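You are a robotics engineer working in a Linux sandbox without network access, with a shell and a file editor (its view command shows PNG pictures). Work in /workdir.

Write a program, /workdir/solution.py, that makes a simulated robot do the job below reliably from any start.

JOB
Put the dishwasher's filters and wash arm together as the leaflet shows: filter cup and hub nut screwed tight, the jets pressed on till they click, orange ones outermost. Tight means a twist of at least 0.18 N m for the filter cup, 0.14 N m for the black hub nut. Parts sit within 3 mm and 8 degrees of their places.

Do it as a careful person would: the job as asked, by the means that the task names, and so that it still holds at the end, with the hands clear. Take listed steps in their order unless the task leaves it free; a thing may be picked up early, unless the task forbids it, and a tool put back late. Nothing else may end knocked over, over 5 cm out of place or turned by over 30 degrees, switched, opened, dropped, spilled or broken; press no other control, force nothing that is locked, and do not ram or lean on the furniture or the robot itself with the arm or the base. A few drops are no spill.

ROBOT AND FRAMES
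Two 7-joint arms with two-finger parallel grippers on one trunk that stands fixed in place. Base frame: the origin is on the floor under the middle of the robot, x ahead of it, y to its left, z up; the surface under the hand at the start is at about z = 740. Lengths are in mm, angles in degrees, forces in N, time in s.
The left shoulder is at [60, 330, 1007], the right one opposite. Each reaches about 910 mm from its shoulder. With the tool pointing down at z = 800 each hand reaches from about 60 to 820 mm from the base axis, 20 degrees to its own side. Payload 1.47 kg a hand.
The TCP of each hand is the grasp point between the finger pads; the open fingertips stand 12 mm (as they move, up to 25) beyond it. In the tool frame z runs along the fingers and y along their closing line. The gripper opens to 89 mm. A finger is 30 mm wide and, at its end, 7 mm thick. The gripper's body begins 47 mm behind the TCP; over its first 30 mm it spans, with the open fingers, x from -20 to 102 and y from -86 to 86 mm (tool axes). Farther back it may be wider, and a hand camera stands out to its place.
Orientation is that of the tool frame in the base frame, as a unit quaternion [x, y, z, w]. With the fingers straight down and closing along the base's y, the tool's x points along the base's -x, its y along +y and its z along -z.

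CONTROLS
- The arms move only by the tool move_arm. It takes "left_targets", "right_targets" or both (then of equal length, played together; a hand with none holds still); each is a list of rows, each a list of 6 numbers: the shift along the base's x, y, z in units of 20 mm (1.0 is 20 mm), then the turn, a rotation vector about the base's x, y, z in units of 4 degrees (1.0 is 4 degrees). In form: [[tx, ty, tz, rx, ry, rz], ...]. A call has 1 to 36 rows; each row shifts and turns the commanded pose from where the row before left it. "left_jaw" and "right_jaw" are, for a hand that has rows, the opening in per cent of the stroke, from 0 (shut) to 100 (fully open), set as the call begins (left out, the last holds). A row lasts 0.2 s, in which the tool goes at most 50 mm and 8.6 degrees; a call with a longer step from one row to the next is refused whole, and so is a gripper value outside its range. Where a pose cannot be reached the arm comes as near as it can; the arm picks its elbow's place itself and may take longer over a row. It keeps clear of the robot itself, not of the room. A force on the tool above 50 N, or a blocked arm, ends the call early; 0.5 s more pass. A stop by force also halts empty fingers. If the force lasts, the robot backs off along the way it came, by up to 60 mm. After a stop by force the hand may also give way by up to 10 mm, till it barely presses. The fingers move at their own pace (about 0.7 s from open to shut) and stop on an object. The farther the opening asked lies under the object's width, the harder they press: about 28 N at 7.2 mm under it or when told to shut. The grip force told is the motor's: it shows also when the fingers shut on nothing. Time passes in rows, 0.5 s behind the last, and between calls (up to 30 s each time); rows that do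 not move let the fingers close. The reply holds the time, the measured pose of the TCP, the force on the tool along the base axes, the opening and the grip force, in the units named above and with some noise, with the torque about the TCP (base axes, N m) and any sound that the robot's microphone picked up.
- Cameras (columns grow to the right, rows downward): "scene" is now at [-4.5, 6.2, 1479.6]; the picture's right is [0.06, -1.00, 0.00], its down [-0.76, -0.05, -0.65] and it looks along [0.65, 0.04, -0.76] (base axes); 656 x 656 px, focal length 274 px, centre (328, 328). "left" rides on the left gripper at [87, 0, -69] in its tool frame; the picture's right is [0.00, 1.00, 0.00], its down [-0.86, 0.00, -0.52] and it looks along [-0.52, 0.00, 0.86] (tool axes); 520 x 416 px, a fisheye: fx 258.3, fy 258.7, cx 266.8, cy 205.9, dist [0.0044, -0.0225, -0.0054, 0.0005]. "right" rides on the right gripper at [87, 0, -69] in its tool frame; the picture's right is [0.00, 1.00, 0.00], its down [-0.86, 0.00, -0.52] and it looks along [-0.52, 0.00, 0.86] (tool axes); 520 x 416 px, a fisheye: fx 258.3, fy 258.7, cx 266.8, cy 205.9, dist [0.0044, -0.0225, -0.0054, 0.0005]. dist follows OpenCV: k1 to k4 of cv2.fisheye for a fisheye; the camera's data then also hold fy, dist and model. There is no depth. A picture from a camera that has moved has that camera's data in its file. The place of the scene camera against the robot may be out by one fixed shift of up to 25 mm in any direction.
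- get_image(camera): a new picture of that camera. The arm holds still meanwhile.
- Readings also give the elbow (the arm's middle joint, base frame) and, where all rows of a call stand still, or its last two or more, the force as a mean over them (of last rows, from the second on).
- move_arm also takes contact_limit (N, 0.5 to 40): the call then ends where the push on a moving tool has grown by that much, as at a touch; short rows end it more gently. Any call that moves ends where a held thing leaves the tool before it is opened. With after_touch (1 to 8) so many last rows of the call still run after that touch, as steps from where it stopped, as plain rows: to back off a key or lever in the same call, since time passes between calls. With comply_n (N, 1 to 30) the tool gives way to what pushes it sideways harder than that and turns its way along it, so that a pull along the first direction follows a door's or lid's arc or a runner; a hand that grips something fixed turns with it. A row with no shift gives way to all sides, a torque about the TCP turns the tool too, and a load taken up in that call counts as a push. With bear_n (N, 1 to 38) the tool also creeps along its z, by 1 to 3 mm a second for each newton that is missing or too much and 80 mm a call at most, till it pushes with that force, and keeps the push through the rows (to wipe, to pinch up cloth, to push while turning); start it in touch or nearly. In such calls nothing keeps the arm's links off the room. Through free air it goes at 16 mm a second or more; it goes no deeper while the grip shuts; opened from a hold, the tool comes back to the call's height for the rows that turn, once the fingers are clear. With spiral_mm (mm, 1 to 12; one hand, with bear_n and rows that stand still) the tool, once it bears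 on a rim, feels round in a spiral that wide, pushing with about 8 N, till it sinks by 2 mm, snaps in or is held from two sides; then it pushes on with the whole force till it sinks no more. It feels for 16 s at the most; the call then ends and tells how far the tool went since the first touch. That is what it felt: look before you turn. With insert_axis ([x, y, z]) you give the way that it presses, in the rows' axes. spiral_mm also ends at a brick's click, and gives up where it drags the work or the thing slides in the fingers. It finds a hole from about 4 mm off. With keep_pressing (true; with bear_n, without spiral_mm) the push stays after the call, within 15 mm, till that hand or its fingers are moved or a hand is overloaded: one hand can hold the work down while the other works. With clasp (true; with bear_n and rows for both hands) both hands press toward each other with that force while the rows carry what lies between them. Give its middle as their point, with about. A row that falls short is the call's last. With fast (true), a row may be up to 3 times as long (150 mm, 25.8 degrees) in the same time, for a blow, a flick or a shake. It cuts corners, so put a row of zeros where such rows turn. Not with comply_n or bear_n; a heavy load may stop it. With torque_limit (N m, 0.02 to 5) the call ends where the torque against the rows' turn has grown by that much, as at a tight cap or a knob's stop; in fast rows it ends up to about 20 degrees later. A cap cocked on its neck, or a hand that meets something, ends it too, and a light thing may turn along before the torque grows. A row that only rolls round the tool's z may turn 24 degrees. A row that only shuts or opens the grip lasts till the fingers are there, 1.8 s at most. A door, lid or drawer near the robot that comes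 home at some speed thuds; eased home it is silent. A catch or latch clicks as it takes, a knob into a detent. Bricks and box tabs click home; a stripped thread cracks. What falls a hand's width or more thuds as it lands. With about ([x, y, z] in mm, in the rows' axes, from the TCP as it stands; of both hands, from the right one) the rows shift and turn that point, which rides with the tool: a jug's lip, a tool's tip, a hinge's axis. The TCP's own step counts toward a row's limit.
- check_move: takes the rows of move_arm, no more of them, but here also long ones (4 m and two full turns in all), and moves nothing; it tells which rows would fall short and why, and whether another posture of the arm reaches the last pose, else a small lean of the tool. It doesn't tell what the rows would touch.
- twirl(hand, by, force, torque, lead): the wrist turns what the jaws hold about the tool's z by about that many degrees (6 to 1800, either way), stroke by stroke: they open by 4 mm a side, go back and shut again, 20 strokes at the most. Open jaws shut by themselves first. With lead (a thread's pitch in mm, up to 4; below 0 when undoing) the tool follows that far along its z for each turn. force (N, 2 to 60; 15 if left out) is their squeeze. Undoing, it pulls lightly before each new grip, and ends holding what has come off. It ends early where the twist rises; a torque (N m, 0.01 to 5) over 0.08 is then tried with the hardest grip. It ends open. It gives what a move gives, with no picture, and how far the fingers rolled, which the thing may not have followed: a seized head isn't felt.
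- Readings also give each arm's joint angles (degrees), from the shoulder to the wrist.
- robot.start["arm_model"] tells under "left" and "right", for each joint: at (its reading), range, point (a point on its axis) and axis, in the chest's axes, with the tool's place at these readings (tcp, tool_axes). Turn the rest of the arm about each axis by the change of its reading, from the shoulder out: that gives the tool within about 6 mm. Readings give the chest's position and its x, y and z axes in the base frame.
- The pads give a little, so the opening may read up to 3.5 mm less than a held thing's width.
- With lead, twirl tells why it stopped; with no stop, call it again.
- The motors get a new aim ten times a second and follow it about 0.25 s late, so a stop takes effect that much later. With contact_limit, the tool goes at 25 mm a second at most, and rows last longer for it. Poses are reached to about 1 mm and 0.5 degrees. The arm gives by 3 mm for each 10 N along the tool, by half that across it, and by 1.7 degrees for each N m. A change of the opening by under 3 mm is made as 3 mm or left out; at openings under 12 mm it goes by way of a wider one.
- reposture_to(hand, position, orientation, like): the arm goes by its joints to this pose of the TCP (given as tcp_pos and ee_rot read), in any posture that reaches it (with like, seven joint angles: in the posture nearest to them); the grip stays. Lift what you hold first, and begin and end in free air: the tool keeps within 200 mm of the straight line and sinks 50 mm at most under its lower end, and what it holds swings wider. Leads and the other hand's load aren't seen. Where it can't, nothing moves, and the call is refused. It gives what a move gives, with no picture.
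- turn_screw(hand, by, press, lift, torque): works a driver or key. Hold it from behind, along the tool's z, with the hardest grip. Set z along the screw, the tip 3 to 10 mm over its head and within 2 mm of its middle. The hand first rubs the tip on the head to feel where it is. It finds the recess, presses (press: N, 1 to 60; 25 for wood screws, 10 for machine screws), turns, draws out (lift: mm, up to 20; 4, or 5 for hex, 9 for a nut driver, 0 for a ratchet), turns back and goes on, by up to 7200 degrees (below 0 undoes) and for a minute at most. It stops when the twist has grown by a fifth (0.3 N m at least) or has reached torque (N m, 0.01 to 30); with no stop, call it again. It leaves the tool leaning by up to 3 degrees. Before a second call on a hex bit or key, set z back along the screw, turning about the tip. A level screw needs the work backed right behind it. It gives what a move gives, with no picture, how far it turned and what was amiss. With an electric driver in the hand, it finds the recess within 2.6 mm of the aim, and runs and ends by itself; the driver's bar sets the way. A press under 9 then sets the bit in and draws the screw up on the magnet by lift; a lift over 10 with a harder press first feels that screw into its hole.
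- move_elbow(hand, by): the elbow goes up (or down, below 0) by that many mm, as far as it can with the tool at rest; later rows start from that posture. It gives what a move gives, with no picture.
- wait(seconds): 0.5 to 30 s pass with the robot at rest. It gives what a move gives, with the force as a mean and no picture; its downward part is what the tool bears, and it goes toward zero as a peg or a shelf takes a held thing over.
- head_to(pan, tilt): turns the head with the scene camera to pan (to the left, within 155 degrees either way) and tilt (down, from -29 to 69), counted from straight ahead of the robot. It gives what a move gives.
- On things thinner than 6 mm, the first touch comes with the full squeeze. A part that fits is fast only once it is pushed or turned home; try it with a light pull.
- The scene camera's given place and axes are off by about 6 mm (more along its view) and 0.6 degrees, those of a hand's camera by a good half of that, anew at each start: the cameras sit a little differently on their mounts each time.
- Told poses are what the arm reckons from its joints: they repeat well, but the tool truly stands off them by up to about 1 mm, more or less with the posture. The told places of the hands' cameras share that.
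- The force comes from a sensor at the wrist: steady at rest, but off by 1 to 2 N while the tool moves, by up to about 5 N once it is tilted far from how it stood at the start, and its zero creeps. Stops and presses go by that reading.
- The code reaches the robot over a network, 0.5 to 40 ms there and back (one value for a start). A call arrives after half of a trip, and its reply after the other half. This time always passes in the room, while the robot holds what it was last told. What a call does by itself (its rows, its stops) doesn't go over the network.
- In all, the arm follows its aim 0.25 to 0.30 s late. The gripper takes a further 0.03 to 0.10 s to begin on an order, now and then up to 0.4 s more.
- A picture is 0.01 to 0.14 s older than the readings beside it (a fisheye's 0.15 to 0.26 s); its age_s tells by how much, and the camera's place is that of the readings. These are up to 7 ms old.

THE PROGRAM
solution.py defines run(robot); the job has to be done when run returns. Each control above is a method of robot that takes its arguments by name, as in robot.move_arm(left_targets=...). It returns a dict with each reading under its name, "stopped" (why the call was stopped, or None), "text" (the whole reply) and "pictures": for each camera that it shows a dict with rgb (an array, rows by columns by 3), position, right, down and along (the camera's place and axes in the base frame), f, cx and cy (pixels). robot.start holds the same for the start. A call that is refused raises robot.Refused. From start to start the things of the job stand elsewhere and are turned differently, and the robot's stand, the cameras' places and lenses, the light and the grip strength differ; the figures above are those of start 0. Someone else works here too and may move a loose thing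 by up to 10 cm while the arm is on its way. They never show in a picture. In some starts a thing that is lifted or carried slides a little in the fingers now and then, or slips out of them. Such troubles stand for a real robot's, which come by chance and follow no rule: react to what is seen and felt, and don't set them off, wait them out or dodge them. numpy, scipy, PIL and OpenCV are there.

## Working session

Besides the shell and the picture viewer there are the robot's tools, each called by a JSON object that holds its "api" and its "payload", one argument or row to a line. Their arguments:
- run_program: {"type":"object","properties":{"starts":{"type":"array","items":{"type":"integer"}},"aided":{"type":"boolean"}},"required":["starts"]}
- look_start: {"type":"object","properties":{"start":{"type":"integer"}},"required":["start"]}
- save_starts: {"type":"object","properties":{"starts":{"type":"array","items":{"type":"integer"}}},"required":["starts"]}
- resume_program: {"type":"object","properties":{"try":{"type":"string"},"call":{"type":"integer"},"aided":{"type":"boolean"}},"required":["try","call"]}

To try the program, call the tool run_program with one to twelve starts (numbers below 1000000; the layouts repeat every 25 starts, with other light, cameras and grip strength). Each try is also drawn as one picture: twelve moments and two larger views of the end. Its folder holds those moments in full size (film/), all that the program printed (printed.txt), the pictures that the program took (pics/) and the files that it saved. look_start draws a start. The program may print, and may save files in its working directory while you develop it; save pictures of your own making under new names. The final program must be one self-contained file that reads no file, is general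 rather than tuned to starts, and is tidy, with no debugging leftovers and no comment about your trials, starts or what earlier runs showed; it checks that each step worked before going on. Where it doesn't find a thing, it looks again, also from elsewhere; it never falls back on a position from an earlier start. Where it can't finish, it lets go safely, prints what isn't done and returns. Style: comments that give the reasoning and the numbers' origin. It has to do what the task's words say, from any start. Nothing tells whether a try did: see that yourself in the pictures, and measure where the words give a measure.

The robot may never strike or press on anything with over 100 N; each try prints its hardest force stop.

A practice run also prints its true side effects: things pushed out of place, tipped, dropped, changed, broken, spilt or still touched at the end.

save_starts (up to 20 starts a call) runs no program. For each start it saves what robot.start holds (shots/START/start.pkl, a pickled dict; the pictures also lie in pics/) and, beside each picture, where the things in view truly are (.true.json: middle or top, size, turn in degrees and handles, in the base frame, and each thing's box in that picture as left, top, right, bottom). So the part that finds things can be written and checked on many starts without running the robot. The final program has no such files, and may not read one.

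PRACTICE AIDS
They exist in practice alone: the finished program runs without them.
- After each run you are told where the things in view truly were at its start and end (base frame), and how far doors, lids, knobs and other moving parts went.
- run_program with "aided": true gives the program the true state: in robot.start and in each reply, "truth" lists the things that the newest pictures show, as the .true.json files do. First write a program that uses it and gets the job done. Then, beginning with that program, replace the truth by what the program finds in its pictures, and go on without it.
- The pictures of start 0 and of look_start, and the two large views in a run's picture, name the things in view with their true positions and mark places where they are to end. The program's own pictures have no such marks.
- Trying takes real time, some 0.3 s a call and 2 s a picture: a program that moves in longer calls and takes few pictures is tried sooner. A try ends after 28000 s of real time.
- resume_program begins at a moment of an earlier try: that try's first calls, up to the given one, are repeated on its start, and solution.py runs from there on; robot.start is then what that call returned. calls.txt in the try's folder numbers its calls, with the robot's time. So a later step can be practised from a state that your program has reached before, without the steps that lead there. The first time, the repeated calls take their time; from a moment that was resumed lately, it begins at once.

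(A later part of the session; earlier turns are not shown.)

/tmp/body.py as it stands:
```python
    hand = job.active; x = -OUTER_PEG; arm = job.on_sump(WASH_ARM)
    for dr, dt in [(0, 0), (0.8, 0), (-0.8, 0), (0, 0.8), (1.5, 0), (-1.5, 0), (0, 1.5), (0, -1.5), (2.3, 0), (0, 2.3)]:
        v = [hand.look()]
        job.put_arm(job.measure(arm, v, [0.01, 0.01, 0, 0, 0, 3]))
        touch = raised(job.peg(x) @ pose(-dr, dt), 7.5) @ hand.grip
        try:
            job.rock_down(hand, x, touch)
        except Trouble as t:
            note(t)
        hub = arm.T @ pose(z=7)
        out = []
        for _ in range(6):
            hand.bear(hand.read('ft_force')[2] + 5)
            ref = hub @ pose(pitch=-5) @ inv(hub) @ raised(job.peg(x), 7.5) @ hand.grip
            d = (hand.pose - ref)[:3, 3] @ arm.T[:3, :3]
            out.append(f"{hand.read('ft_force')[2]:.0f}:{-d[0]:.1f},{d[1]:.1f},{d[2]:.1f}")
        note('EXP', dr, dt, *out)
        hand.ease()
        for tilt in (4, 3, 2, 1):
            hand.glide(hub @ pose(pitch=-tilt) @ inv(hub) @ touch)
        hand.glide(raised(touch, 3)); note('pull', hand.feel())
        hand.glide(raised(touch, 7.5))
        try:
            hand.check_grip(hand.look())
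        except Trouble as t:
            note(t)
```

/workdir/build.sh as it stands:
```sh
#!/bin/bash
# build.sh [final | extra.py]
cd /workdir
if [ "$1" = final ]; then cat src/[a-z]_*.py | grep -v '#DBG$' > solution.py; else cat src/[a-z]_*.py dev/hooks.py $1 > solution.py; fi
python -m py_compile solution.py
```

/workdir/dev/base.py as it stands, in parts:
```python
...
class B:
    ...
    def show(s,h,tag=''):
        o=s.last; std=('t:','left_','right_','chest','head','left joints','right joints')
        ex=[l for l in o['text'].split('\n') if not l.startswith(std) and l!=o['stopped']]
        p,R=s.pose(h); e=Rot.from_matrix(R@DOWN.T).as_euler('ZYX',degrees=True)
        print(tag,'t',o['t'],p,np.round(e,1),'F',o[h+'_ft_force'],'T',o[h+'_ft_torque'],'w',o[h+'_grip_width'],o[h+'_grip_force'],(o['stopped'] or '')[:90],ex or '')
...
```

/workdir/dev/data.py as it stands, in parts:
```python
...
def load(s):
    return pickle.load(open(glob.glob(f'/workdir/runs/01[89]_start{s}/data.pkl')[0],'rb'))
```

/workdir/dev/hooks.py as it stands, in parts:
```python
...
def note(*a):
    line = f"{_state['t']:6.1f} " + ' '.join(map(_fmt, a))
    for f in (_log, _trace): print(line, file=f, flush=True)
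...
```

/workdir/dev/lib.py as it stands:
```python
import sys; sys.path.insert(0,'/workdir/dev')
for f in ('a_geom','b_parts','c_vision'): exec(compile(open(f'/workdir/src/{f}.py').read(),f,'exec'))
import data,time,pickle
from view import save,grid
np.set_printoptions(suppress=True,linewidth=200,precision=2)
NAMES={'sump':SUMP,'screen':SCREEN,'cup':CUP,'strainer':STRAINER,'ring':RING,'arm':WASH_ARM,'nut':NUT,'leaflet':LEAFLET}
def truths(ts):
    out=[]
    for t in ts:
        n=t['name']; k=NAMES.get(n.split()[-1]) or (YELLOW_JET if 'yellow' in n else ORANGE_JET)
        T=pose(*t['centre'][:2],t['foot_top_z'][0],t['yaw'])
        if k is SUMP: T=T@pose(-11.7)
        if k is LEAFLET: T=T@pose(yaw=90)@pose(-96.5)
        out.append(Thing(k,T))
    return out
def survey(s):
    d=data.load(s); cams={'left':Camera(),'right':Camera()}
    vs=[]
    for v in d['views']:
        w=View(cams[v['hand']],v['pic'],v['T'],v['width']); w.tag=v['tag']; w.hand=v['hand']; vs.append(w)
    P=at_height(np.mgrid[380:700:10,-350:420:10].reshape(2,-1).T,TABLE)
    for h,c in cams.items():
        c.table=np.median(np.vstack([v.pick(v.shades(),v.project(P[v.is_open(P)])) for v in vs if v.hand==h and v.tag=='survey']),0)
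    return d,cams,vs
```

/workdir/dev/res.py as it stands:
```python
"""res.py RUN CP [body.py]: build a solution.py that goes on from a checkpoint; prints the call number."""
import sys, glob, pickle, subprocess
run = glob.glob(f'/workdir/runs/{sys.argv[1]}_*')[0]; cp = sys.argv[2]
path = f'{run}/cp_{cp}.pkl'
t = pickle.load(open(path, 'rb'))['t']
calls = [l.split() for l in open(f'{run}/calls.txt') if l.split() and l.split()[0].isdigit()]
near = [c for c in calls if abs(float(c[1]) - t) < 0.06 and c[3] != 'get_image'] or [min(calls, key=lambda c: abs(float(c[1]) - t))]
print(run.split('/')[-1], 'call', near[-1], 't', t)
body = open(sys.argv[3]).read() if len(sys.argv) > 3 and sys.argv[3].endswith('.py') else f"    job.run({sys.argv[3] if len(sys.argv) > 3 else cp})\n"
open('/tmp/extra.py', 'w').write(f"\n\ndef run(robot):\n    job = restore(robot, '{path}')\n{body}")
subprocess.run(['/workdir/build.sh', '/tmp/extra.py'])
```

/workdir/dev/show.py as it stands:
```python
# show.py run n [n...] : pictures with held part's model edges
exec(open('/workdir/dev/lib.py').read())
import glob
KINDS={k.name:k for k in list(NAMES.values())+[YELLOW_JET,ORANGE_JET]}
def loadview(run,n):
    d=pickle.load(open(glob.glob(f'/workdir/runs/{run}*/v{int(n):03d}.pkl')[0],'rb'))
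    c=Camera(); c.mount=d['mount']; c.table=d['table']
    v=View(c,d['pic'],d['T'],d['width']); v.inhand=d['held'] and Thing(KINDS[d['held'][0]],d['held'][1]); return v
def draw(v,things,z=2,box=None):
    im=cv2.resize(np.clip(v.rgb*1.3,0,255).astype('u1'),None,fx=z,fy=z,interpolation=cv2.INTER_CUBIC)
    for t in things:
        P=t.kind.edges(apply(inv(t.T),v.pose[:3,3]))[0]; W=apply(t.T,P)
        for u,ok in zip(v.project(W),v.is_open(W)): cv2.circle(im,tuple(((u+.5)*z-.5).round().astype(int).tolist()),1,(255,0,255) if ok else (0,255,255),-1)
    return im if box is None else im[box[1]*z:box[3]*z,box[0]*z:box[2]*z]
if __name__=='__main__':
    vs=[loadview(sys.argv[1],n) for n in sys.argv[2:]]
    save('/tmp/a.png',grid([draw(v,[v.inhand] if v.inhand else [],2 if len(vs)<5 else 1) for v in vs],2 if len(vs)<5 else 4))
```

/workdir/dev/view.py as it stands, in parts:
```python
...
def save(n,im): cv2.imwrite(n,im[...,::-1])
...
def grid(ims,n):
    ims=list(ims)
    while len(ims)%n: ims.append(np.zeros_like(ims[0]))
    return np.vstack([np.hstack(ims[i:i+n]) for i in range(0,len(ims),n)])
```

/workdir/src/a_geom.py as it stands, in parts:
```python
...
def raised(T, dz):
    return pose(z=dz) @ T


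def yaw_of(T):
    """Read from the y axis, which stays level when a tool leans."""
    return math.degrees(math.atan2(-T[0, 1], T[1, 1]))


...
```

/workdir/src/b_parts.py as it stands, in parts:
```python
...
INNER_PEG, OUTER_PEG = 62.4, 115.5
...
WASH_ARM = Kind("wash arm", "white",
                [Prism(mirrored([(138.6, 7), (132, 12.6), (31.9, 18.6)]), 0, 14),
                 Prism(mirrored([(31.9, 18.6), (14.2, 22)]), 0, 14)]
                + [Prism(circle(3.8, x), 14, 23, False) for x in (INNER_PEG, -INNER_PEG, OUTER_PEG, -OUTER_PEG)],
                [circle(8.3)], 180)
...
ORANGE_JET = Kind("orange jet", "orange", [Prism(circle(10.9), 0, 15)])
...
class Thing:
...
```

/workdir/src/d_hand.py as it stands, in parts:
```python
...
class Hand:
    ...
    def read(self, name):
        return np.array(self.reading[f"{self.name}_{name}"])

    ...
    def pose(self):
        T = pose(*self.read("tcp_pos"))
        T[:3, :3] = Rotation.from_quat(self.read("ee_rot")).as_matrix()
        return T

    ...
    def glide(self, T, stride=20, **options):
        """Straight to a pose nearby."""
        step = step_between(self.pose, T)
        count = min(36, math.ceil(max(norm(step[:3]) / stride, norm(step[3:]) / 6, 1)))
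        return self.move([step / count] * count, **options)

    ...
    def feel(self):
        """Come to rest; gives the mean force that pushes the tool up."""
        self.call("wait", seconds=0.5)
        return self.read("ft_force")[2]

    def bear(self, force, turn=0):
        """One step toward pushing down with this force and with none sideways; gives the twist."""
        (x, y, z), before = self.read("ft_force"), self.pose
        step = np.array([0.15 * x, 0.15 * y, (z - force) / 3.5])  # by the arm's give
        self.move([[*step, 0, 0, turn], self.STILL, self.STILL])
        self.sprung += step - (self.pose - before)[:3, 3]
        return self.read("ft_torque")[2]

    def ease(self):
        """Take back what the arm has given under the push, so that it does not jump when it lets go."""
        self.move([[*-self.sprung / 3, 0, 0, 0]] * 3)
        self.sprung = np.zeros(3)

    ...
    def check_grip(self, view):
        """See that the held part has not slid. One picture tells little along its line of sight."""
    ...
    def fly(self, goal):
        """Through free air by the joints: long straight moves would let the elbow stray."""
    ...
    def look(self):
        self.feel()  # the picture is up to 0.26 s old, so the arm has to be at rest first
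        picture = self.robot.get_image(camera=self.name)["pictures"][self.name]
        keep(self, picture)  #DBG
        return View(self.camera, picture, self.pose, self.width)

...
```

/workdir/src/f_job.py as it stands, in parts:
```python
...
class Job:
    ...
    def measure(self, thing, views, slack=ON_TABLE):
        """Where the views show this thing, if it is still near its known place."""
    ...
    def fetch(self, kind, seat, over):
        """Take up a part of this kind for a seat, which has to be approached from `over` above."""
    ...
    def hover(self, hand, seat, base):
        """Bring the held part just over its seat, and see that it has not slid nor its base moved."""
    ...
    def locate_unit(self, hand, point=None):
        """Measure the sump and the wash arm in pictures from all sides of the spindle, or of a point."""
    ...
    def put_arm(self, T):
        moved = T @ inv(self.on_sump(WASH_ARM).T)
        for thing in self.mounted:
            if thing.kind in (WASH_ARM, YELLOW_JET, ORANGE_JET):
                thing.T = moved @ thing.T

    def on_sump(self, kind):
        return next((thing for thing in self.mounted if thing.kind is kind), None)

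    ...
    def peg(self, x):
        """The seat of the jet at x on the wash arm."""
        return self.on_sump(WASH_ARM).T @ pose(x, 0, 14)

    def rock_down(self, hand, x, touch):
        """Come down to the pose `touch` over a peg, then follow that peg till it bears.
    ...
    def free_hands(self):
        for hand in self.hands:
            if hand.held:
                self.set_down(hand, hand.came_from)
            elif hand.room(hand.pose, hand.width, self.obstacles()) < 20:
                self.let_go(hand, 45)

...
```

{"api": "resume_program", "payload": {
  "try": "025_start8",
  "call": 804
}}

```text
start 8: the program crashed; ended at 1054 s after 2 calls; force stops 0; side effects: sa drive1 is still touched; picture: runs/026_start8/film.png
truly, at the start (base frame, mm): dishwasher sump middle [469.0, -7.0, 796.0], turned 143.0 degrees; steel filter screen middle [489.0, 233.0, 750.0], turned -106.0 degrees; blue strainer middle [655.0, 44.0, 754.0], turned 30.0 degrees; green bearing ring middle [752.0, 309.0, 744.0], turned -174.0 degrees; white wash arm middle [633.0, -201.0, 751.0], turned -88.0 degrees; filter cup middle [576.0, 366.0, 760.0], turned 111.0 degrees; black hub nut middle [715.0, -183.0, 749.0], turned -39.0 degrees; yellow jet middle [550.0, -320.0, 747.0], turned 55.0 degrees; yellow jet middle [449.0, -183.0, 747.0], turned 86.0 degrees; orange jet middle [340.0, -204.0, 747.0], turned 9.0 degrees; orange jet middle [552.0, -160.0, 747.0], turned 130.0 degrees
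truly, at the end (base frame, mm): dishwasher sump middle [469.0, -6.0, 796.0], turned 143.0 degrees; steel filter screen middle [478.0, -13.0, 790.0], turned 143.0 degrees; blue strainer middle [508.0, -35.0, 794.0], turned 144.0 degrees; white wash arm middle [466.0, -4.0, 834.0], turned -36.0 degrees; filter cup middle [508.0, -36.0, 774.0], turned -136.0 degrees; black hub nut middle [466.0, -4.0, 848.0], turned 127.0 degrees; yellow jet middle [520.0, -36.0, 850.0], turned -153.0 degrees; yellow jet middle [418.0, 37.0, 849.0], turned -119.0 degrees; orange jet middle [340.0, -204.0, 747.0], turned 9.0 degrees; orange jet middle [561.0, -73.0, 861.0], turned -169.0 degrees; leaflet middle [865.0, 46.0, 873.0], turned -90.0 degrees
Traceback (most recent call last):
  File "solution.py", line 1368, in run
    job.put_arm(job.measure(arm, v, [0.01, 0.01, 0, 0, 0, 3]))
                ~~~~~~~~~~~^^^^^^^^^^^^^^^^^^^^^^^^^^^^^^^^^^
  File "solution.py", line 913, in measure
    raise Lost(f"the {thing.kind.name} is not where it was")
<run_path>.Lost: the wash arm is not where it was
```

```bash
cd /workdir && python - <<'EOF'
s=open('/tmp/body.py').read()
s=s.replace('''        v = [hand.look()]
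        job.put_arm(job.measure(arm, v, [0.01, 0.01, 0, 0, 0, 3]))
''','''        job.locate_unit(hand, job.peg(x)[:3, 3])
        job.hover(hand, raised(job.peg(x), 9), arm)
''')
s=s.replace('''        try:
            hand.check_grip(hand.look())
        except Trouble as t:
            note(t)
''','''        hand.glide(raised(touch, 35))
''')
s=s.replace("for dr, dt in [","hand.glide(raised(hand.pose, 25))\n    for dr, dt in [")
open('/tmp/body.py','w').write(s)
EOF
python dev/res.py 025 press-116 /tmp/body.py
```

```text
025_start8 call ['803', '1054.0', 's', 'wait'] t 1054.0
```

{"api": "resume_program", "payload": {
  "try": "025_start8",
  "call": 804
}}

```text
start 8: the program crashed; ended at 1073 s after 15 calls; force stops 0; side effects: sa drive1 is still touched; picture: runs/027_start8/film.png
truly, at the start (base frame, mm): dishwasher sump middle [469.0, -7.0, 796.0], turned 143.0 degrees; steel filter screen middle [489.0, 233.0, 750.0], turned -106.0 degrees; blue strainer middle [655.0, 44.0, 754.0], turned 30.0 degrees; green bearing ring middle [752.0, 309.0, 744.0], turned -174.0 degrees; white wash arm middle [633.0, -201.0, 751.0], turned -88.0 degrees; filter cup middle [576.0, 366.0, 760.0], turned 111.0 degrees; black hub nut middle [715.0, -183.0, 749.0], turned -39.0 degrees; yellow jet middle [550.0, -320.0, 747.0], turned 55.0 degrees; yellow jet middle [449.0, -183.0, 747.0], turned 86.0 degrees; orange jet middle [340.0, -204.0, 747.0], turned 9.0 degrees; orange jet middle [552.0, -160.0, 747.0], turned 130.0 degrees
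truly, at the end (base frame, mm): dishwasher sump middle [469.0, -6.0, 796.0], turned 143.0 degrees; steel filter screen middle [478.0, -13.0, 790.0], turned 143.0 degrees; white wash arm middle [466.0, -4.0, 834.0], turned -36.0 degrees; filter cup middle [508.0, -36.0, 774.0], turned -136.0 degrees; black hub nut middle [466.0, -4.0, 848.0], turned 127.0 degrees; yellow jet middle [520.0, -36.0, 850.0], turned -153.0 degrees; yellow jet middle [418.0, 37.0, 849.0], turned -119.0 degrees; orange jet middle [340.0, -204.0, 747.0], turned 9.0 degrees; orange jet middle [560.0, -71.0, 860.0], turned -169.0 degrees; leaflet middle [865.0, 46.0, 873.0], turned -90.0 degrees
Traceback (most recent call last):
  File "solution.py", line 1369, in run
    job.hover(hand, raised(job.peg(x), 9), arm)
    ~~~~~~~~~^^^^^^^^^^^^^^^^^^^^^^^^^^^^^^^^^^
  File "solution.py", line 1075, in hover
    if apart(self.measure(base, views, [5, 5, 0, 0, 0, 2]), base.T) > 1.5:
             ~~~~~~~~~~~~^^^^^^^^^^^^^^^^^^^^^^^^^^^^^^^^^
  File "solution.py", line 913, in measure
    raise Lost(f"the {thing.kind.name} is not where it was")
<run_path>.Lost: the wash arm is not where it was
```

```bash
cd /workdir && cat runs/027_start8/log.txt | cut -c1-200; python - <<'EOF'
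import sys; sys.argv=['x']
__name__='x'
exec(open('dev/show.py').read())
d=pickle.load(open('runs/025_start8/cp_press-116.pkl','rb'))
arm=[Thing(KINDS[n],T) for n,T in d['mounted'] if n=='wash arm'][0]
ims=[]
for n in (1,2,3,4):
    v=loadview('027',n); ims.append(draw(v,[v.inhand,arm],2))
save('/tmp/a.png',grid(ims,2))
EOF
```

```text
1065.3   measure screen 3 0.97 (478.3,-12.8,779.8;143.0) change [-1.3   0.3  -0.5   0.   -0.   -1.04]
1065.3   sump 0.44 (478.1,-13.2,739.5;142.9) spindle [466.08  -4.19 739.48] screen [ 0.04 -0.53 40.3   0.34 -0.16  0.11]
1065.3   arm (466.3,-5.0,822.8;144.2) [-0.1  -0.15  0.26  0.02 -0.06  1.57]
1072.8   inhand orange jet 0.80 across 0.75 [-1.08  0.3   0.15] [ 0.34  0.63 -0.  ]
1072.8   measure wash arm 1 0.42 (466.0,-5.1,822.8;144.2) change [-0.28 -0.09  0.   -0.   -0.   -0.06]
```

View /tmp/a.png

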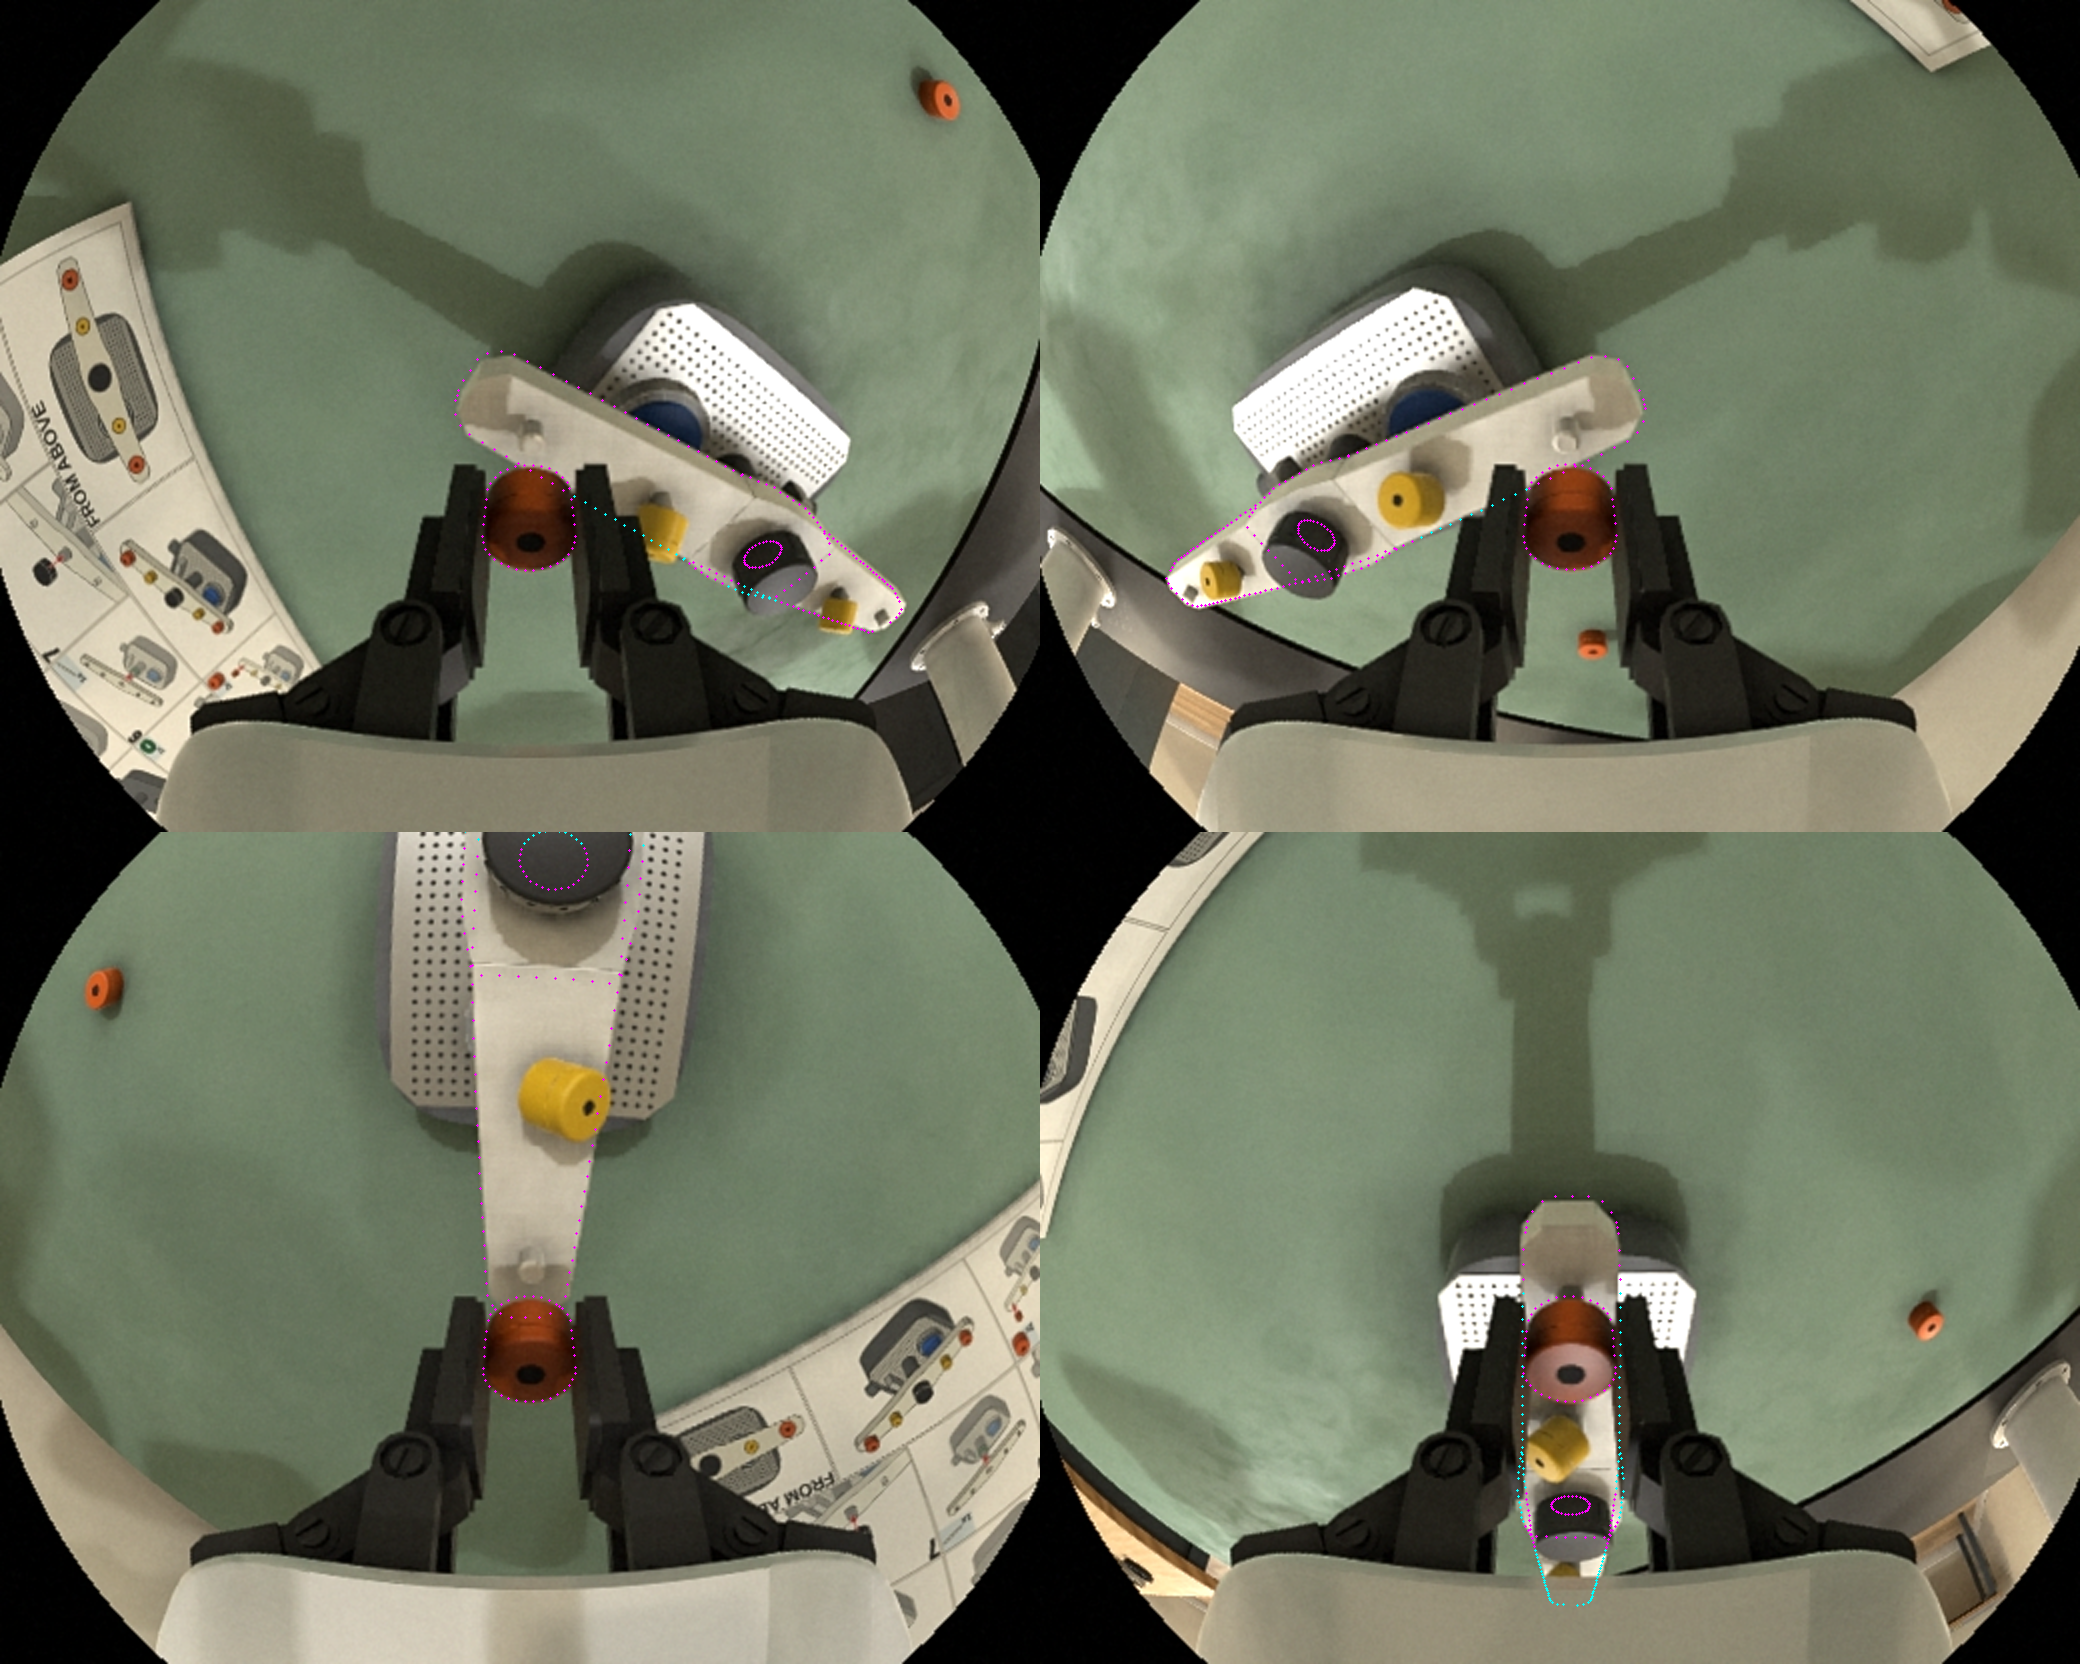

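```bash
cd /workdir && cat > /tmp/body.py <<'EOF'
    hand = job.active; x = -OUTER_PEG; arm = job.on_sump(WASH_ARM)
    hand.glide(raised(hand.pose, 25))
    for way, dr, dt in [(90, 0, 0), (90, 1, 0), (90, -1, 0), (90, 0, 1), (90, 0, -1), (0, 0, 0), (0, 1, 0), (0, -1, 0), (0, 0, 1), (0, 0, -1),
                        (90, 1.8, 0), (90, -1.8, 0), (90, 0, 1.8), (90, 0, -1.8), (0, 1.8, 0), (0, -1.8, 0), (0, 0, 1.8), (0, 0, -1.8)]:
        if not hand.held:
            hand, _ = job.fetch(ORANGE_JET, job.peg(x), 9)
        else:
            job.locate_unit(hand, job.peg(x)[:3, 3])
        hand.grip = pose(yaw=way - yaw_of(hand.grip)) @ hand.grip
        hand.held.T = hand.pose @ inv(hand.grip)
        touch = raised(job.peg(x) @ pose(-dr, dt), 7.5) @ hand.grip
        hand.fly(raised(touch, 25)); hand.glide(raised(touch, 12))
        try:
            job.rock_down(hand, x, touch)
        except Trouble as t:
            note(t)
        hub = arm.T @ pose(z=7)
        out = []
        ref = hub @ pose(pitch=-5) @ inv(hub) @ raised(job.peg(x), 7.5) @ hand.grip
        for _ in range(7):
            d = (hand.pose - ref)[:3, 3] @ arm.T[:3, :3]; F = hand.read('ft_force') @ arm.T[:3, :3]
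            out.append(f"{F[2]:.0f}:{-d[0]:.1f},{d[1]:.1f},{d[2]:.1f}")
            if F[2] > 11: break
            hand.bear(hand.read('ft_force')[2] + 5)
        hand.ease()
        for tilt in (4, 2):
            hand.glide(hub @ pose(pitch=-tilt) @ inv(hub) @ touch)
        hand.glide(raised(touch, 3)); pull = hand.feel()
        note('EXP', way, dr, dt, *out, 'pull', pull)
        hand.glide(raised(touch, 35), stride=5)
        try:
            hand.check_grip(hand.look())
        except Trouble as t:
            note('EXP', t); job.free_hands()
EOF
python dev/res.py 025 press-116 /tmp/body.py
```

```text
025_start8 call ['803', '1054.0', 's', 'wait'] t 1054.0
```

{"api": "resume_program", "payload": {
  "try": "025_start8",
  "call": 804
}}

```text
start 8: the program ran to its end; ended at 1854 s after 708 calls; force stops 0; side effects: sa drive1 is still touched; picture: runs/028_start8/film.png
truly, at the start (base frame, mm): dishwasher sump middle [469.0, -7.0, 796.0], turned 143.0 degrees; steel filter screen middle [489.0, 233.0, 750.0], turned -106.0 degrees; blue strainer middle [655.0, 44.0, 754.0], turned 30.0 degrees; green bearing ring middle [752.0, 309.0, 744.0], turned -174.0 degrees; white wash arm middle [633.0, -201.0, 751.0], turned -88.0 degrees; filter cup middle [576.0, 366.0, 760.0], turned 111.0 degrees; black hub nut middle [715.0, -183.0, 749.0], turned -39.0 degrees; yellow jet middle [550.0, -320.0, 747.0], turned 55.0 degrees; yellow jet middle [449.0, -183.0, 747.0], turned 86.0 degrees; orange jet middle [340.0, -204.0, 747.0], turned 9.0 degrees; orange jet middle [552.0, -160.0, 747.0], turned 130.0 degrees
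truly, at the end (base frame, mm): dishwasher sump middle [469.0, -6.0, 796.0], turned 143.0 degrees; steel filter screen middle [478.0, -13.0, 790.0], turned 143.0 degrees; white wash arm middle [466.0, -4.0, 834.0], turned -35.0 degrees; filter cup middle [508.0, -36.0, 774.0], turned -136.0 degrees; black hub nut middle [466.0, -4.0, 848.0], turned 127.0 degrees; yellow jet middle [418.0, 36.0, 850.0], turned -118.0 degrees; orange jet middle [340.0, -204.0, 747.0], turned 9.0 degrees; orange jet middle [562.0, -69.0, 888.0], turned -161.0 degrees; leaflet middle [865.0, 46.0, 873.0], turned -90.0 degrees
```

```bash
cd /workdir && grep "EXP\|inhand\|rock\|  arm" runs/028_start8/log.txt | cut -c8-150
```

```text
  arm (466.3,-5.1,822.8;144.2) [-0.04 -0.03  0.2   0.08 -0.1   1.54]
  rock 5 [-0.3  0.9  3.3]
EXP 90 0 0 3:0.4,0.1,0.6 4:0.4,-0.4,0.3 6:0.5,-1.0,0.1 7:0.5,-1.4,-0.4 8:0.7,-1.7,-0.9 10:0.7,-1.8,-1.1 11:0.7,-2.3,-1.3 pull 0.00
  inhand orange jet 0.90 across 0.44 [-1.05  0.35  0.73] [0.38 0.68 0.01]
  arm (466.6,-5.1,822.9;144.1) [ 0.35  0.71 -0.08  0.64 -0.5  -0.49]
  rock 5 [ 0.8 -0.2  2.6]
EXP 90 1 0 3:0.5,0.6,1.0 4:0.8,0.1,0.3 5:0.9,0.0,0.1 7:0.8,-0.3,-0.1 9:0.9,-0.4,-0.6 11:1.0,-1.1,-0.8 12:0.7,-2.0,-0.4 pull 0.10
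  inhand orange jet 0.93 across 0.25 [-1.09  0.05  0.8 ] [ 0.15  0.8  -0.02]
  arm (466.5,-4.7,822.8;144.2) [-0.09 -0.35  0.08  0.18 -0.12  0.4 ]
  rock 5 [0.6 0.1 3. ]
EXP 90 -1 0 3:-0.6,-0.6,1.4 4:-0.5,-0.8,1.0 6:-0.0,-0.8,0.3 6:0.1,-1.3,0.0 8:0.1,-1.4,-0.8 9:0.2,-1.4,-0.9 10:0.2,-1.6,-1.2 pull -0.10
  inhand orange jet 0.90 across 0.58 [-1.26  0.28  0.6 ] [ 0.3  0.8 -0. ]
  arm (466.8,-5.1,822.6;144.0) [ 0.25 -0.47  0.15 -0.13  0.09 -0.14]
  rock 5 [0.7 0.  3.7]
EXP 90 0 1 4:-0.4,0.8,1.1 5:-0.2,0.2,0.6 6:0.2,-0.0,-0.3 8:0.1,-0.1,-0.7 9:0.2,-0.3,-0.9 11:0.2,-1.0,-1.2 12:0.3,-1.0,-1.4 pull -0.10
  inhand orange jet 0.95 across 0.34 [-1.34  0.11  0.95] [ 0.18 -0.16  0.01]
  arm (466.5,-5.0,822.9;143.7) [-0.11  0.21  0.4  -0.02  0.02 -0.45]
  rock 5 [0.5 0.1 2.6]
EXP 90 0 -1 3:0.0,-1.2,1.3 4:0.2,-1.3,0.7 6:0.3,-1.9,0.4 7:0.2,-1.9,0.3 9:0.4,-2.8,0.1 11:0.5,-3.5,-0.1 12:0.2,-3.4,-0.3 pull 0.10
  inhand orange jet 0.93 across 0.30 [-1.04  0.15  0.73] [0.27 0.69 0.02]
  arm (466.7,-5.0,823.0;144.1) [ 0.02  0.03  0.14 -0.01 -0.05  0.4 ]
  rock 5 [0.1 0.  2.8]
EXP 0 0 0 3:-0.0,-0.2,0.7 4:-0.0,-0.5,0.4 5:-0.2,-0.0,0.1 7:0.1,-0.7,-0.8 8:0.1,-1.1,-1.2 9:0.2,-1.6,-1.7 10:0.1,-1.6,-1.9 pull -0.10
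  inhand orange jet 0.75 across 0.80 [-1.21  0.11  0.13] [0.25 0.82 0.  ]
  arm (466.6,-4.8,823.1;144.1) [-0.17  0.25 -0.09  0.08 -0.03  0.14]
  rock 6 [-0.7  0.6  5.8]
EXP 0 1 0 6:1.5,-0.8,-0.3 7:1.5,-1.2,-0.4 9:1.2,-1.6,-0.4 11:1.2,-1.9,-0.5 12:1.3,-1.8,-0.7 pull 0.00
  inhand orange jet 0.72 across 0.83 [-1.31  0.35  0.29] [0.33 0.94 0.01]
  arm (466.6,-4.8,822.9;144.6) [ 0.27 -0.03 -0.2   0.15 -0.12  0.45]
  rock 6 [ 1.6 -0.7  6.1]
EXP 0 -1 0 6:0.1,-0.6,0.0 7:0.1,-1.2,-0.2 8:0.3,-1.8,-1.3 9:0.3,-1.5,-1.4 11:0.3,-1.8,-1.6 12:0.3,-2.5,-2.0 pull 0.40
  inhand orange jet 0.65 across 0.74 [-1.31  0.11  0.31] [0.29 0.96 0.01]
  arm (467.0,-5.2,822.5;144.5) [ 0.01 -0.12 -0.48  0.37 -0.25 -0.05]
  rock 5 [0.4 0.4 4.4]
EXP 0 0 1 4:-0.1,-0.1,1.5 6:0.0,-0.0,1.1 7:0.1,-0.2,1.1 9:0.1,-0.4,0.9 10:-0.1,-0.9,0.4 11:-0.0,-1.5,-0.8 12:0.0,-1.8,-0.9 pull -0.40
  inhand orange jet 0.60 across 0.36 [-0.9   0.31  0.71] [ 0.56  0.71 -0.01]
  arm (466.7,-4.9,822.6;144.5) [-0.29  0.11  0.21 -0.1   0.08 -0.06]
  rock 5 [0.5 0.  4.3]
EXP 0 0 -1 4:0.2,-1.6,1.2 7:0.1,-2.2,0.9 8:0.1,-2.2,0.8 10:0.1,-2.4,0.6 11:0.3,-2.9,0.3 pull -0.20
  inhand orange jet 0.65 across 0.69 [-0.91  0.59  0.45] [ 0.32  0.77 -0.01]
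  arm (466.6,-4.8,822.8;145.0) [ 0.18 -0.15  0.24 -0.09  0.06  0.46]
  rock 5 [-0.3  1.1  4.4]
EXP 90 1.80 0 4:1.8,-0.1,1.1 6:1.4,-1.0,0.9 8:1.3,-1.2,0.8 9:1.4,-1.6,0.6 10:1.3,-2.1,0.3 12:1.4,-2.3,0.1 pull -0.30
  inhand orange jet 0.85 across 0.43 [-1.13  0.41  1.04] [0.21 0.92 0.02]
  arm (466.6,-4.7,822.8;145.3) [-0.1   0.07 -0.04  0.04 -0.05  0.39]
  rock 4 [0.3 0.3 2.8]
EXP 90 -1.80 0 3:-2.2,-1.2,2.9 4:-2.2,-1.4,2.6 6:-2.3,-1.6,2.5 7:-2.4,-1.8,2.3 8:-2.2,-2.4,2.2 10:-2.2,-2.7,2.1 12:-2.2,-3.0,1.8 pull -0.40
  inhand orange jet 0.85 across 0.41 [-0.95  0.39  1.16] [0.36 0.85 0.04]
  arm (466.7,-5.0,823.1;145.1) [-0.11 -0.18  0.25 -0.47  0.28 -0.21]
  rock 5 [0.7 0.3 3.1]
EXP 90 0 1.80 3:0.6,1.7,1.1 4:0.6,1.3,0.8 6:0.6,0.8,0.3 6:0.6,0.1,-0.4 7:0.7,-0.1,-0.7 9:0.8,-0.4,-1.1 11:0.8,-0.7,-1.5 pull -0.20
  inhand orange jet 0.88 across 0.30 [-1.21  0.18  0.93] [0.28 0.93 0.03]
  arm (466.6,-4.7,822.9;144.5) [ 0.25  0.09  0.02 -0.08  0.14 -0.71]
  rock 4 [0.3 0.4 3.3]
EXP 90 0 -1.80 3:-0.1,-2.7,3.2 5:-0.0,-2.5,2.9 6:-0.1,-3.1,2.7 8:-0.2,-3.5,2.7 9:-0.2,-4.0,2.5 11:0.1,-4.6,2.2 13:0.0,-5.0,1.9 pull -0.10
  inhand orange jet 0.50 across 1.17 [ 0.07 -0.06  1.62] [0.4  0.35 0.04]
  arm (466.7,-4.8,823.0;145.1) [ 0.02  0.06  0.    0.11 -0.1   0.72]
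  rock 4 [-0.6  0.7  3.3]
EXP 0 1.80 0 3:1.4,-1.7,3.5 4:1.4,-1.7,3.3 6:1.4,-2.1,3.1 7:1.4,-2.5,2.9 9:1.3,-2.7,2.8 11:1.4,-3.2,2.6 pull -0.20
  inhand orange jet 0.53 across 1.77 [ 1.4  -1.01  0.64] [-1.05  0.84 -0.02]
EXP the orange jet has slid in the fingers
  arm (466.6,-4.8,822.5;145.2) [-0.43 -0.14 -0.39 -0.18  0.17  0.1 ]
  inhand orange jet 0.78 across 0.37 [-1.06  0.18  0.66] [-0.12  0.72 -0.01]
  rock 5 [ 2.  -1.3  4.8]
EXP 0 -1.80 0 5:-1.2,-0.2,2.1 5:-1.0,-0.4,1.9 7:-0.6,-1.0,1.1 8:-0.6,-1.1,1.0 9:-0.3,-1.6,0.3 9:-0.2,-2.2,-0.4 11:-0.1,-2.5,-0.7 pull 0.70
  inhand orange jet 0.72 across 0.43 [-1.09  0.16  0.57] [ 0.04  0.92 -0.  ]
  arm (467.0,-5.3,823.2;144.9) [ 0.56 -0.26  0.6  -0.11 -0.01 -0.32]
  rock 5 [0.4 0.2 2.6]
EXP 0 0 1.80 3:-0.1,0.9,0.7 3:-0.1,0.7,0.3 5:-0.0,0.1,0.0 7:-0.1,-0.3,-0.2 8:-0.2,-0.9,-0.9 8:-0.2,-0.5,-1.0 11:-0.1,-1.5,-1.7 pull -0.10
  inhand orange jet 0.60 across 0.46 [-1.03  0.12  0.45] [ 0.14  0.82 -0.  ]
  arm (466.7,-4.6,823.0;144.6) [-0.23  0.27 -0.22  0.17 -0.08 -0.29]
  rock 5 [-0.5  0.5  3.6]
EXP 0 0 -1.80 4:0.1,-2.1,1.5 5:-0.0,-2.6,1.3 6:-0.1,-2.4,1.0 7:-0.1,-3.0,0.8 9:0.2,-3.2,0.5 11:-0.1,-4.0,0.3 pull -0.10
  inhand orange jet 0.57 across 0.50 [-0.9   0.35  0.43] [0.19 0.73 0.01]
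```

```bash
cd /workdir && cat > /tmp/st.py <<'EOF'
import re,sys,numpy as np,glob
np.set_printoptions(suppress=True,precision=2,linewidth=200)
rows=[]
for f in sys.argv[1:]:
    prev=None
    for l in open(f):
        m=re.match(r'\s*[\d.]+\s+> (\w) (\w+) (\[.*?\]) \(([-\d.]+),([-\d.]+),([-\d.]+);([-\d.]+)\) F(\[.*?\]) T.*? w[\d.]+ (.*)',l)
        if not m: continue
        p=np.array([float(m[i]) for i in (4,5,6)]); F=np.array(eval(m[8])); a=eval(m[3])
        st=next((np.array(x) for x in a if isinstance(x,list)),None)
        rows.append((m[1],m[2],st,p,F,'stopped' in m[9],len(a)))
seqs=[];cur=[]
for r in rows:
    if r[1]=='repo': 
        if len(cur)>3: seqs.append(cur)
        cur=[r]
    elif r[1]=='move' and not r[5] and abs(r[4][2])<1.5 and cur and r[2][2]<0 and abs(r[2][5])<5: cur.append(r)
    elif r[1]=='wait': pass
    else:
        if len(cur)>3: seqs.append(cur)
        cur=[]
D=[]
for s in seqs:
    sh=np.array([60,330 if s[0][0]=='l' else -330]); u=s[0][3][:2]-sh; u/=np.linalg.norm(u); R=np.array([[u[0],u[1],0],[-u[1],u[0],0],[0,0,1]])
    cmd=s[0][3].copy(); e=[]; c=[]
    for r in s[1:]:
        cmd=cmd+r[2][:3]; e.append(R@(r[3]-cmd)); c.append(R@r[2][:3])
    e=np.array(e); c=np.array(c); D.append((e,c))
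for e,c in D[:10]:
    print('rad e',e[:,0],'c',c[:,0]); print('tan e',e[:,1],'c',c[:,1]); print('z',e[:,2], c[:,2]);print()
for k in range(3):
    d=[np.diff(e[:,k]) for e,c in D]; a=np.concatenate([x[:-1] for x in d]); b=np.concatenate([x[1:] for x in d])
    cc=np.concatenate([c[1:,k] for e,c in D]); dd=np.concatenate(d)
    print(k,'sd diff',dd.std().round(2),'corr',np.corrcoef(a,b)[0,1].round(2),'slope on cmd',np.polyfit(cc,dd,1), 'first', np.mean([e[0,k] for e,c in D]).round(2),np.std([e[0,k] for e,c in D]).round(2))
EOF
python /tmp/st.py runs/028_start8/trace.txt runs/025_start8/trace.txt
```

```text
rad e [-0.58 -0.86  0.13 -0.58 -0.27 -0.49 -0.1  -0.76] c [-0.49  0.58  0.28 -1.    1.01  0.09  0.39 -0.04]
tan e [ 0.41 -0.79  0.04  0.41  0.14  0.14 -0.85 -0.17] c [-0.08 -0.41  1.2  -0.84 -1.09 -0.27 -0.77  0.13]
z [-0.8 -0.5 -0.3 -0.7  0.3 -0.4 -0.4  0.1] [-13.4  -6.7  -2.3  -1.7  -2.6  -2.8  -1.7  -1.9]

rad e [ 0.31 -0.14 -0.22 -0.4  -0.05  0.22 -0.37  0.63] c [ 0.13 -0.31  0.45  0.08  0.49 -0.    0.17  0.71]
tan e [-0.05 -0.49  0.23 -0.13 -0.31 -0.   -0.71 -0.1 ] c [ 0.04  0.05  0.44 -0.72 -0.36 -0.45 -0.76 -0.59]
z [-0.2 -0.5 -0.1 -0.3 -0.4 -0.3 -0.2 -0.4] [-13.   -7.3  -1.7  -1.9  -2.8  -2.1  -2.1  -1.8]

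rad e [-0.13 -0.14 -0.18 -0.27 -0.09  0.09 -0.08 -0.14] c [-0.4   0.13  0.    0.04  0.43  0.09  0.44  0.3 ]
tan e [-0.04 -0.27 -0.13  0.14 -0.18 -0.05  0.49 -0.27] c [-0.13  0.04  0.22 -0.13 -0.9  -0.27 -0.68 -0.72]
z [-0.3  0.1  0.3  0.1  0.6  0.3  0.4  0.2] [-13.   -7.2  -2.4  -1.7  -2.8  -2.2  -1.7  -2. ]

rad e [-0.09 -0.13 -0.18 -0.36 -0.44 -0.39 -0.31] c [-0.22  0.09  0.04  0.04  0.45  0.43  0.17]
tan e [-0.4  -0.04  0.31 -0.49  0.23  0.76 -0.18] c [ 0.    0.4  -0.36 -0.36  0.22 -1.57 -0.54]
z [ 0.6 -0.1  0.4  0.2 -0.4  0.3  0.8] [-12.9  -8.1  -1.3  -2.   -2.8  -1.6  -2.5]

rad e [-0.13  0.   -0.31 -0.31  0.35  0.05 -0.17 -0.23] c [-0.18  0.13 -0.14  0.32  0.21 -0.18  0.3   0.71]
tan e [-0.04  0.22  0.05  0.27 -0.63  0.09  0.54 -0.67] c [ 0.09  0.04 -0.27  0.18 -0.9  -0.13 -0.72 -0.81]
z [-0.3  0.2 -0.3  0.4  0.2 -0.3 -0.1  0.1] [-13.1  -7.2  -2.5  -1.   -3.7  -1.9  -1.7  -1.9]

rad e [ 0.05 -0.27 -0.13 -0.31  0.22  0.14 -0.49 -0.  ] c [-0.62 -0.05  0.32 -0.14  0.48 -0.01  0.3   0.8 ]
tan e [ 0.31 -0.31 -0.04  0.05 -0.45  0.27  0.36 -0.22] c [ 0.32 -0.31  0.62 -0.27 -0.81 -0.45 -0.94 -0.64]
z [0.2 0.8 0.2 0.1 0.8 0.5 0.4 1. ] [-12.6  -7.7  -2.6  -0.9  -3.   -2.6  -1.8  -1.7]

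rad e [0.3  0.88 0.89 0.71 0.26 0.93 0.44 0.53] c [ 0.31 -0.3  -0.58 -0.01  0.49  0.75 -0.14  0.48]
tan e [-0.94 -0.9  -0.46 -0.81 -0.81 -0.59 -0.23 -0.27] c [-0.27  0.94 -0.04 -0.45 -0.36 -0.72 -0.94 -0.81]
z [0.7 0.1 0.7 0.  0.  0.2 0.3 0.3] [-12.8  -8.2  -1.4  -2.1  -2.3  -2.1  -2.2  -2.1]

rad e [-0.36 -0.62 -0.58 -0.8  -0.16 -0.41 -0.72 -0.05] c [-0.53  0.36  0.27 -0.05  0.43 -0.33  0.58  0.62]
tan e [ 0.18  0.1   0.19  0.41  0.99 -0.35 -0.08 -0.09] c [ 0.28 -0.18  0.09 -0.09 -0.9  -1.07  0.04 -0.32]
z [ 0.3 -0.3 -0.2 -0.1 -0.3 -0.7  0.   0.2] [-13.4  -7.8  -1.4  -1.6  -3.1  -1.9  -1.6  -2.7]

rad e [-0.26  0.18  0.45 -0.4   0.   -0.36 -0.36] c [-0.18  0.26 -0.45 -0.27  1.21 -0.01  0.4 ]
tan e [ 0.36  0.36  0.44 -0.13  0.22 -0.26  0.18] c [ 0.31 -0.36  0.   -0.09 -0.06 -0.89 -0.54]
z [ 0.4 -0.5 -0.2 -0.5  0.4 -0.4  0. ] [-13.2  -7.9  -1.1  -1.8  -2.7  -2.7  -1.7]

rad e [0.01 0.14 0.09 0.05 0.54 0.13 0.76] c [ 0.05 -0.01 -0.13  0.05  0.4  -0.06 -0.1 ]
tan e [ 0.67  0.27  0.18  0.09  0.4  -0.4  -0.05] c [ 0.54 -0.67  0.4   0.09 -0.54 -0.98 -0.62]
z [ 0.5 -0.2 -0.1  0.1  0.3  0.6  0.2] [-13.   -8.   -1.3  -1.6  -3.3  -2.2  -1.9]

0 sd diff 0.44 corr -0.59 slope on cmd [ 0.51 -0.05] first -0.12 0.32
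1 sd diff 0.51 corr -0.5 slope on cmd [0.33 0.08] first 0.0 0.43
2 sd diff 0.47 corr -0.53 slope on cmd [0.05 0.22] first 0.07 0.51
```

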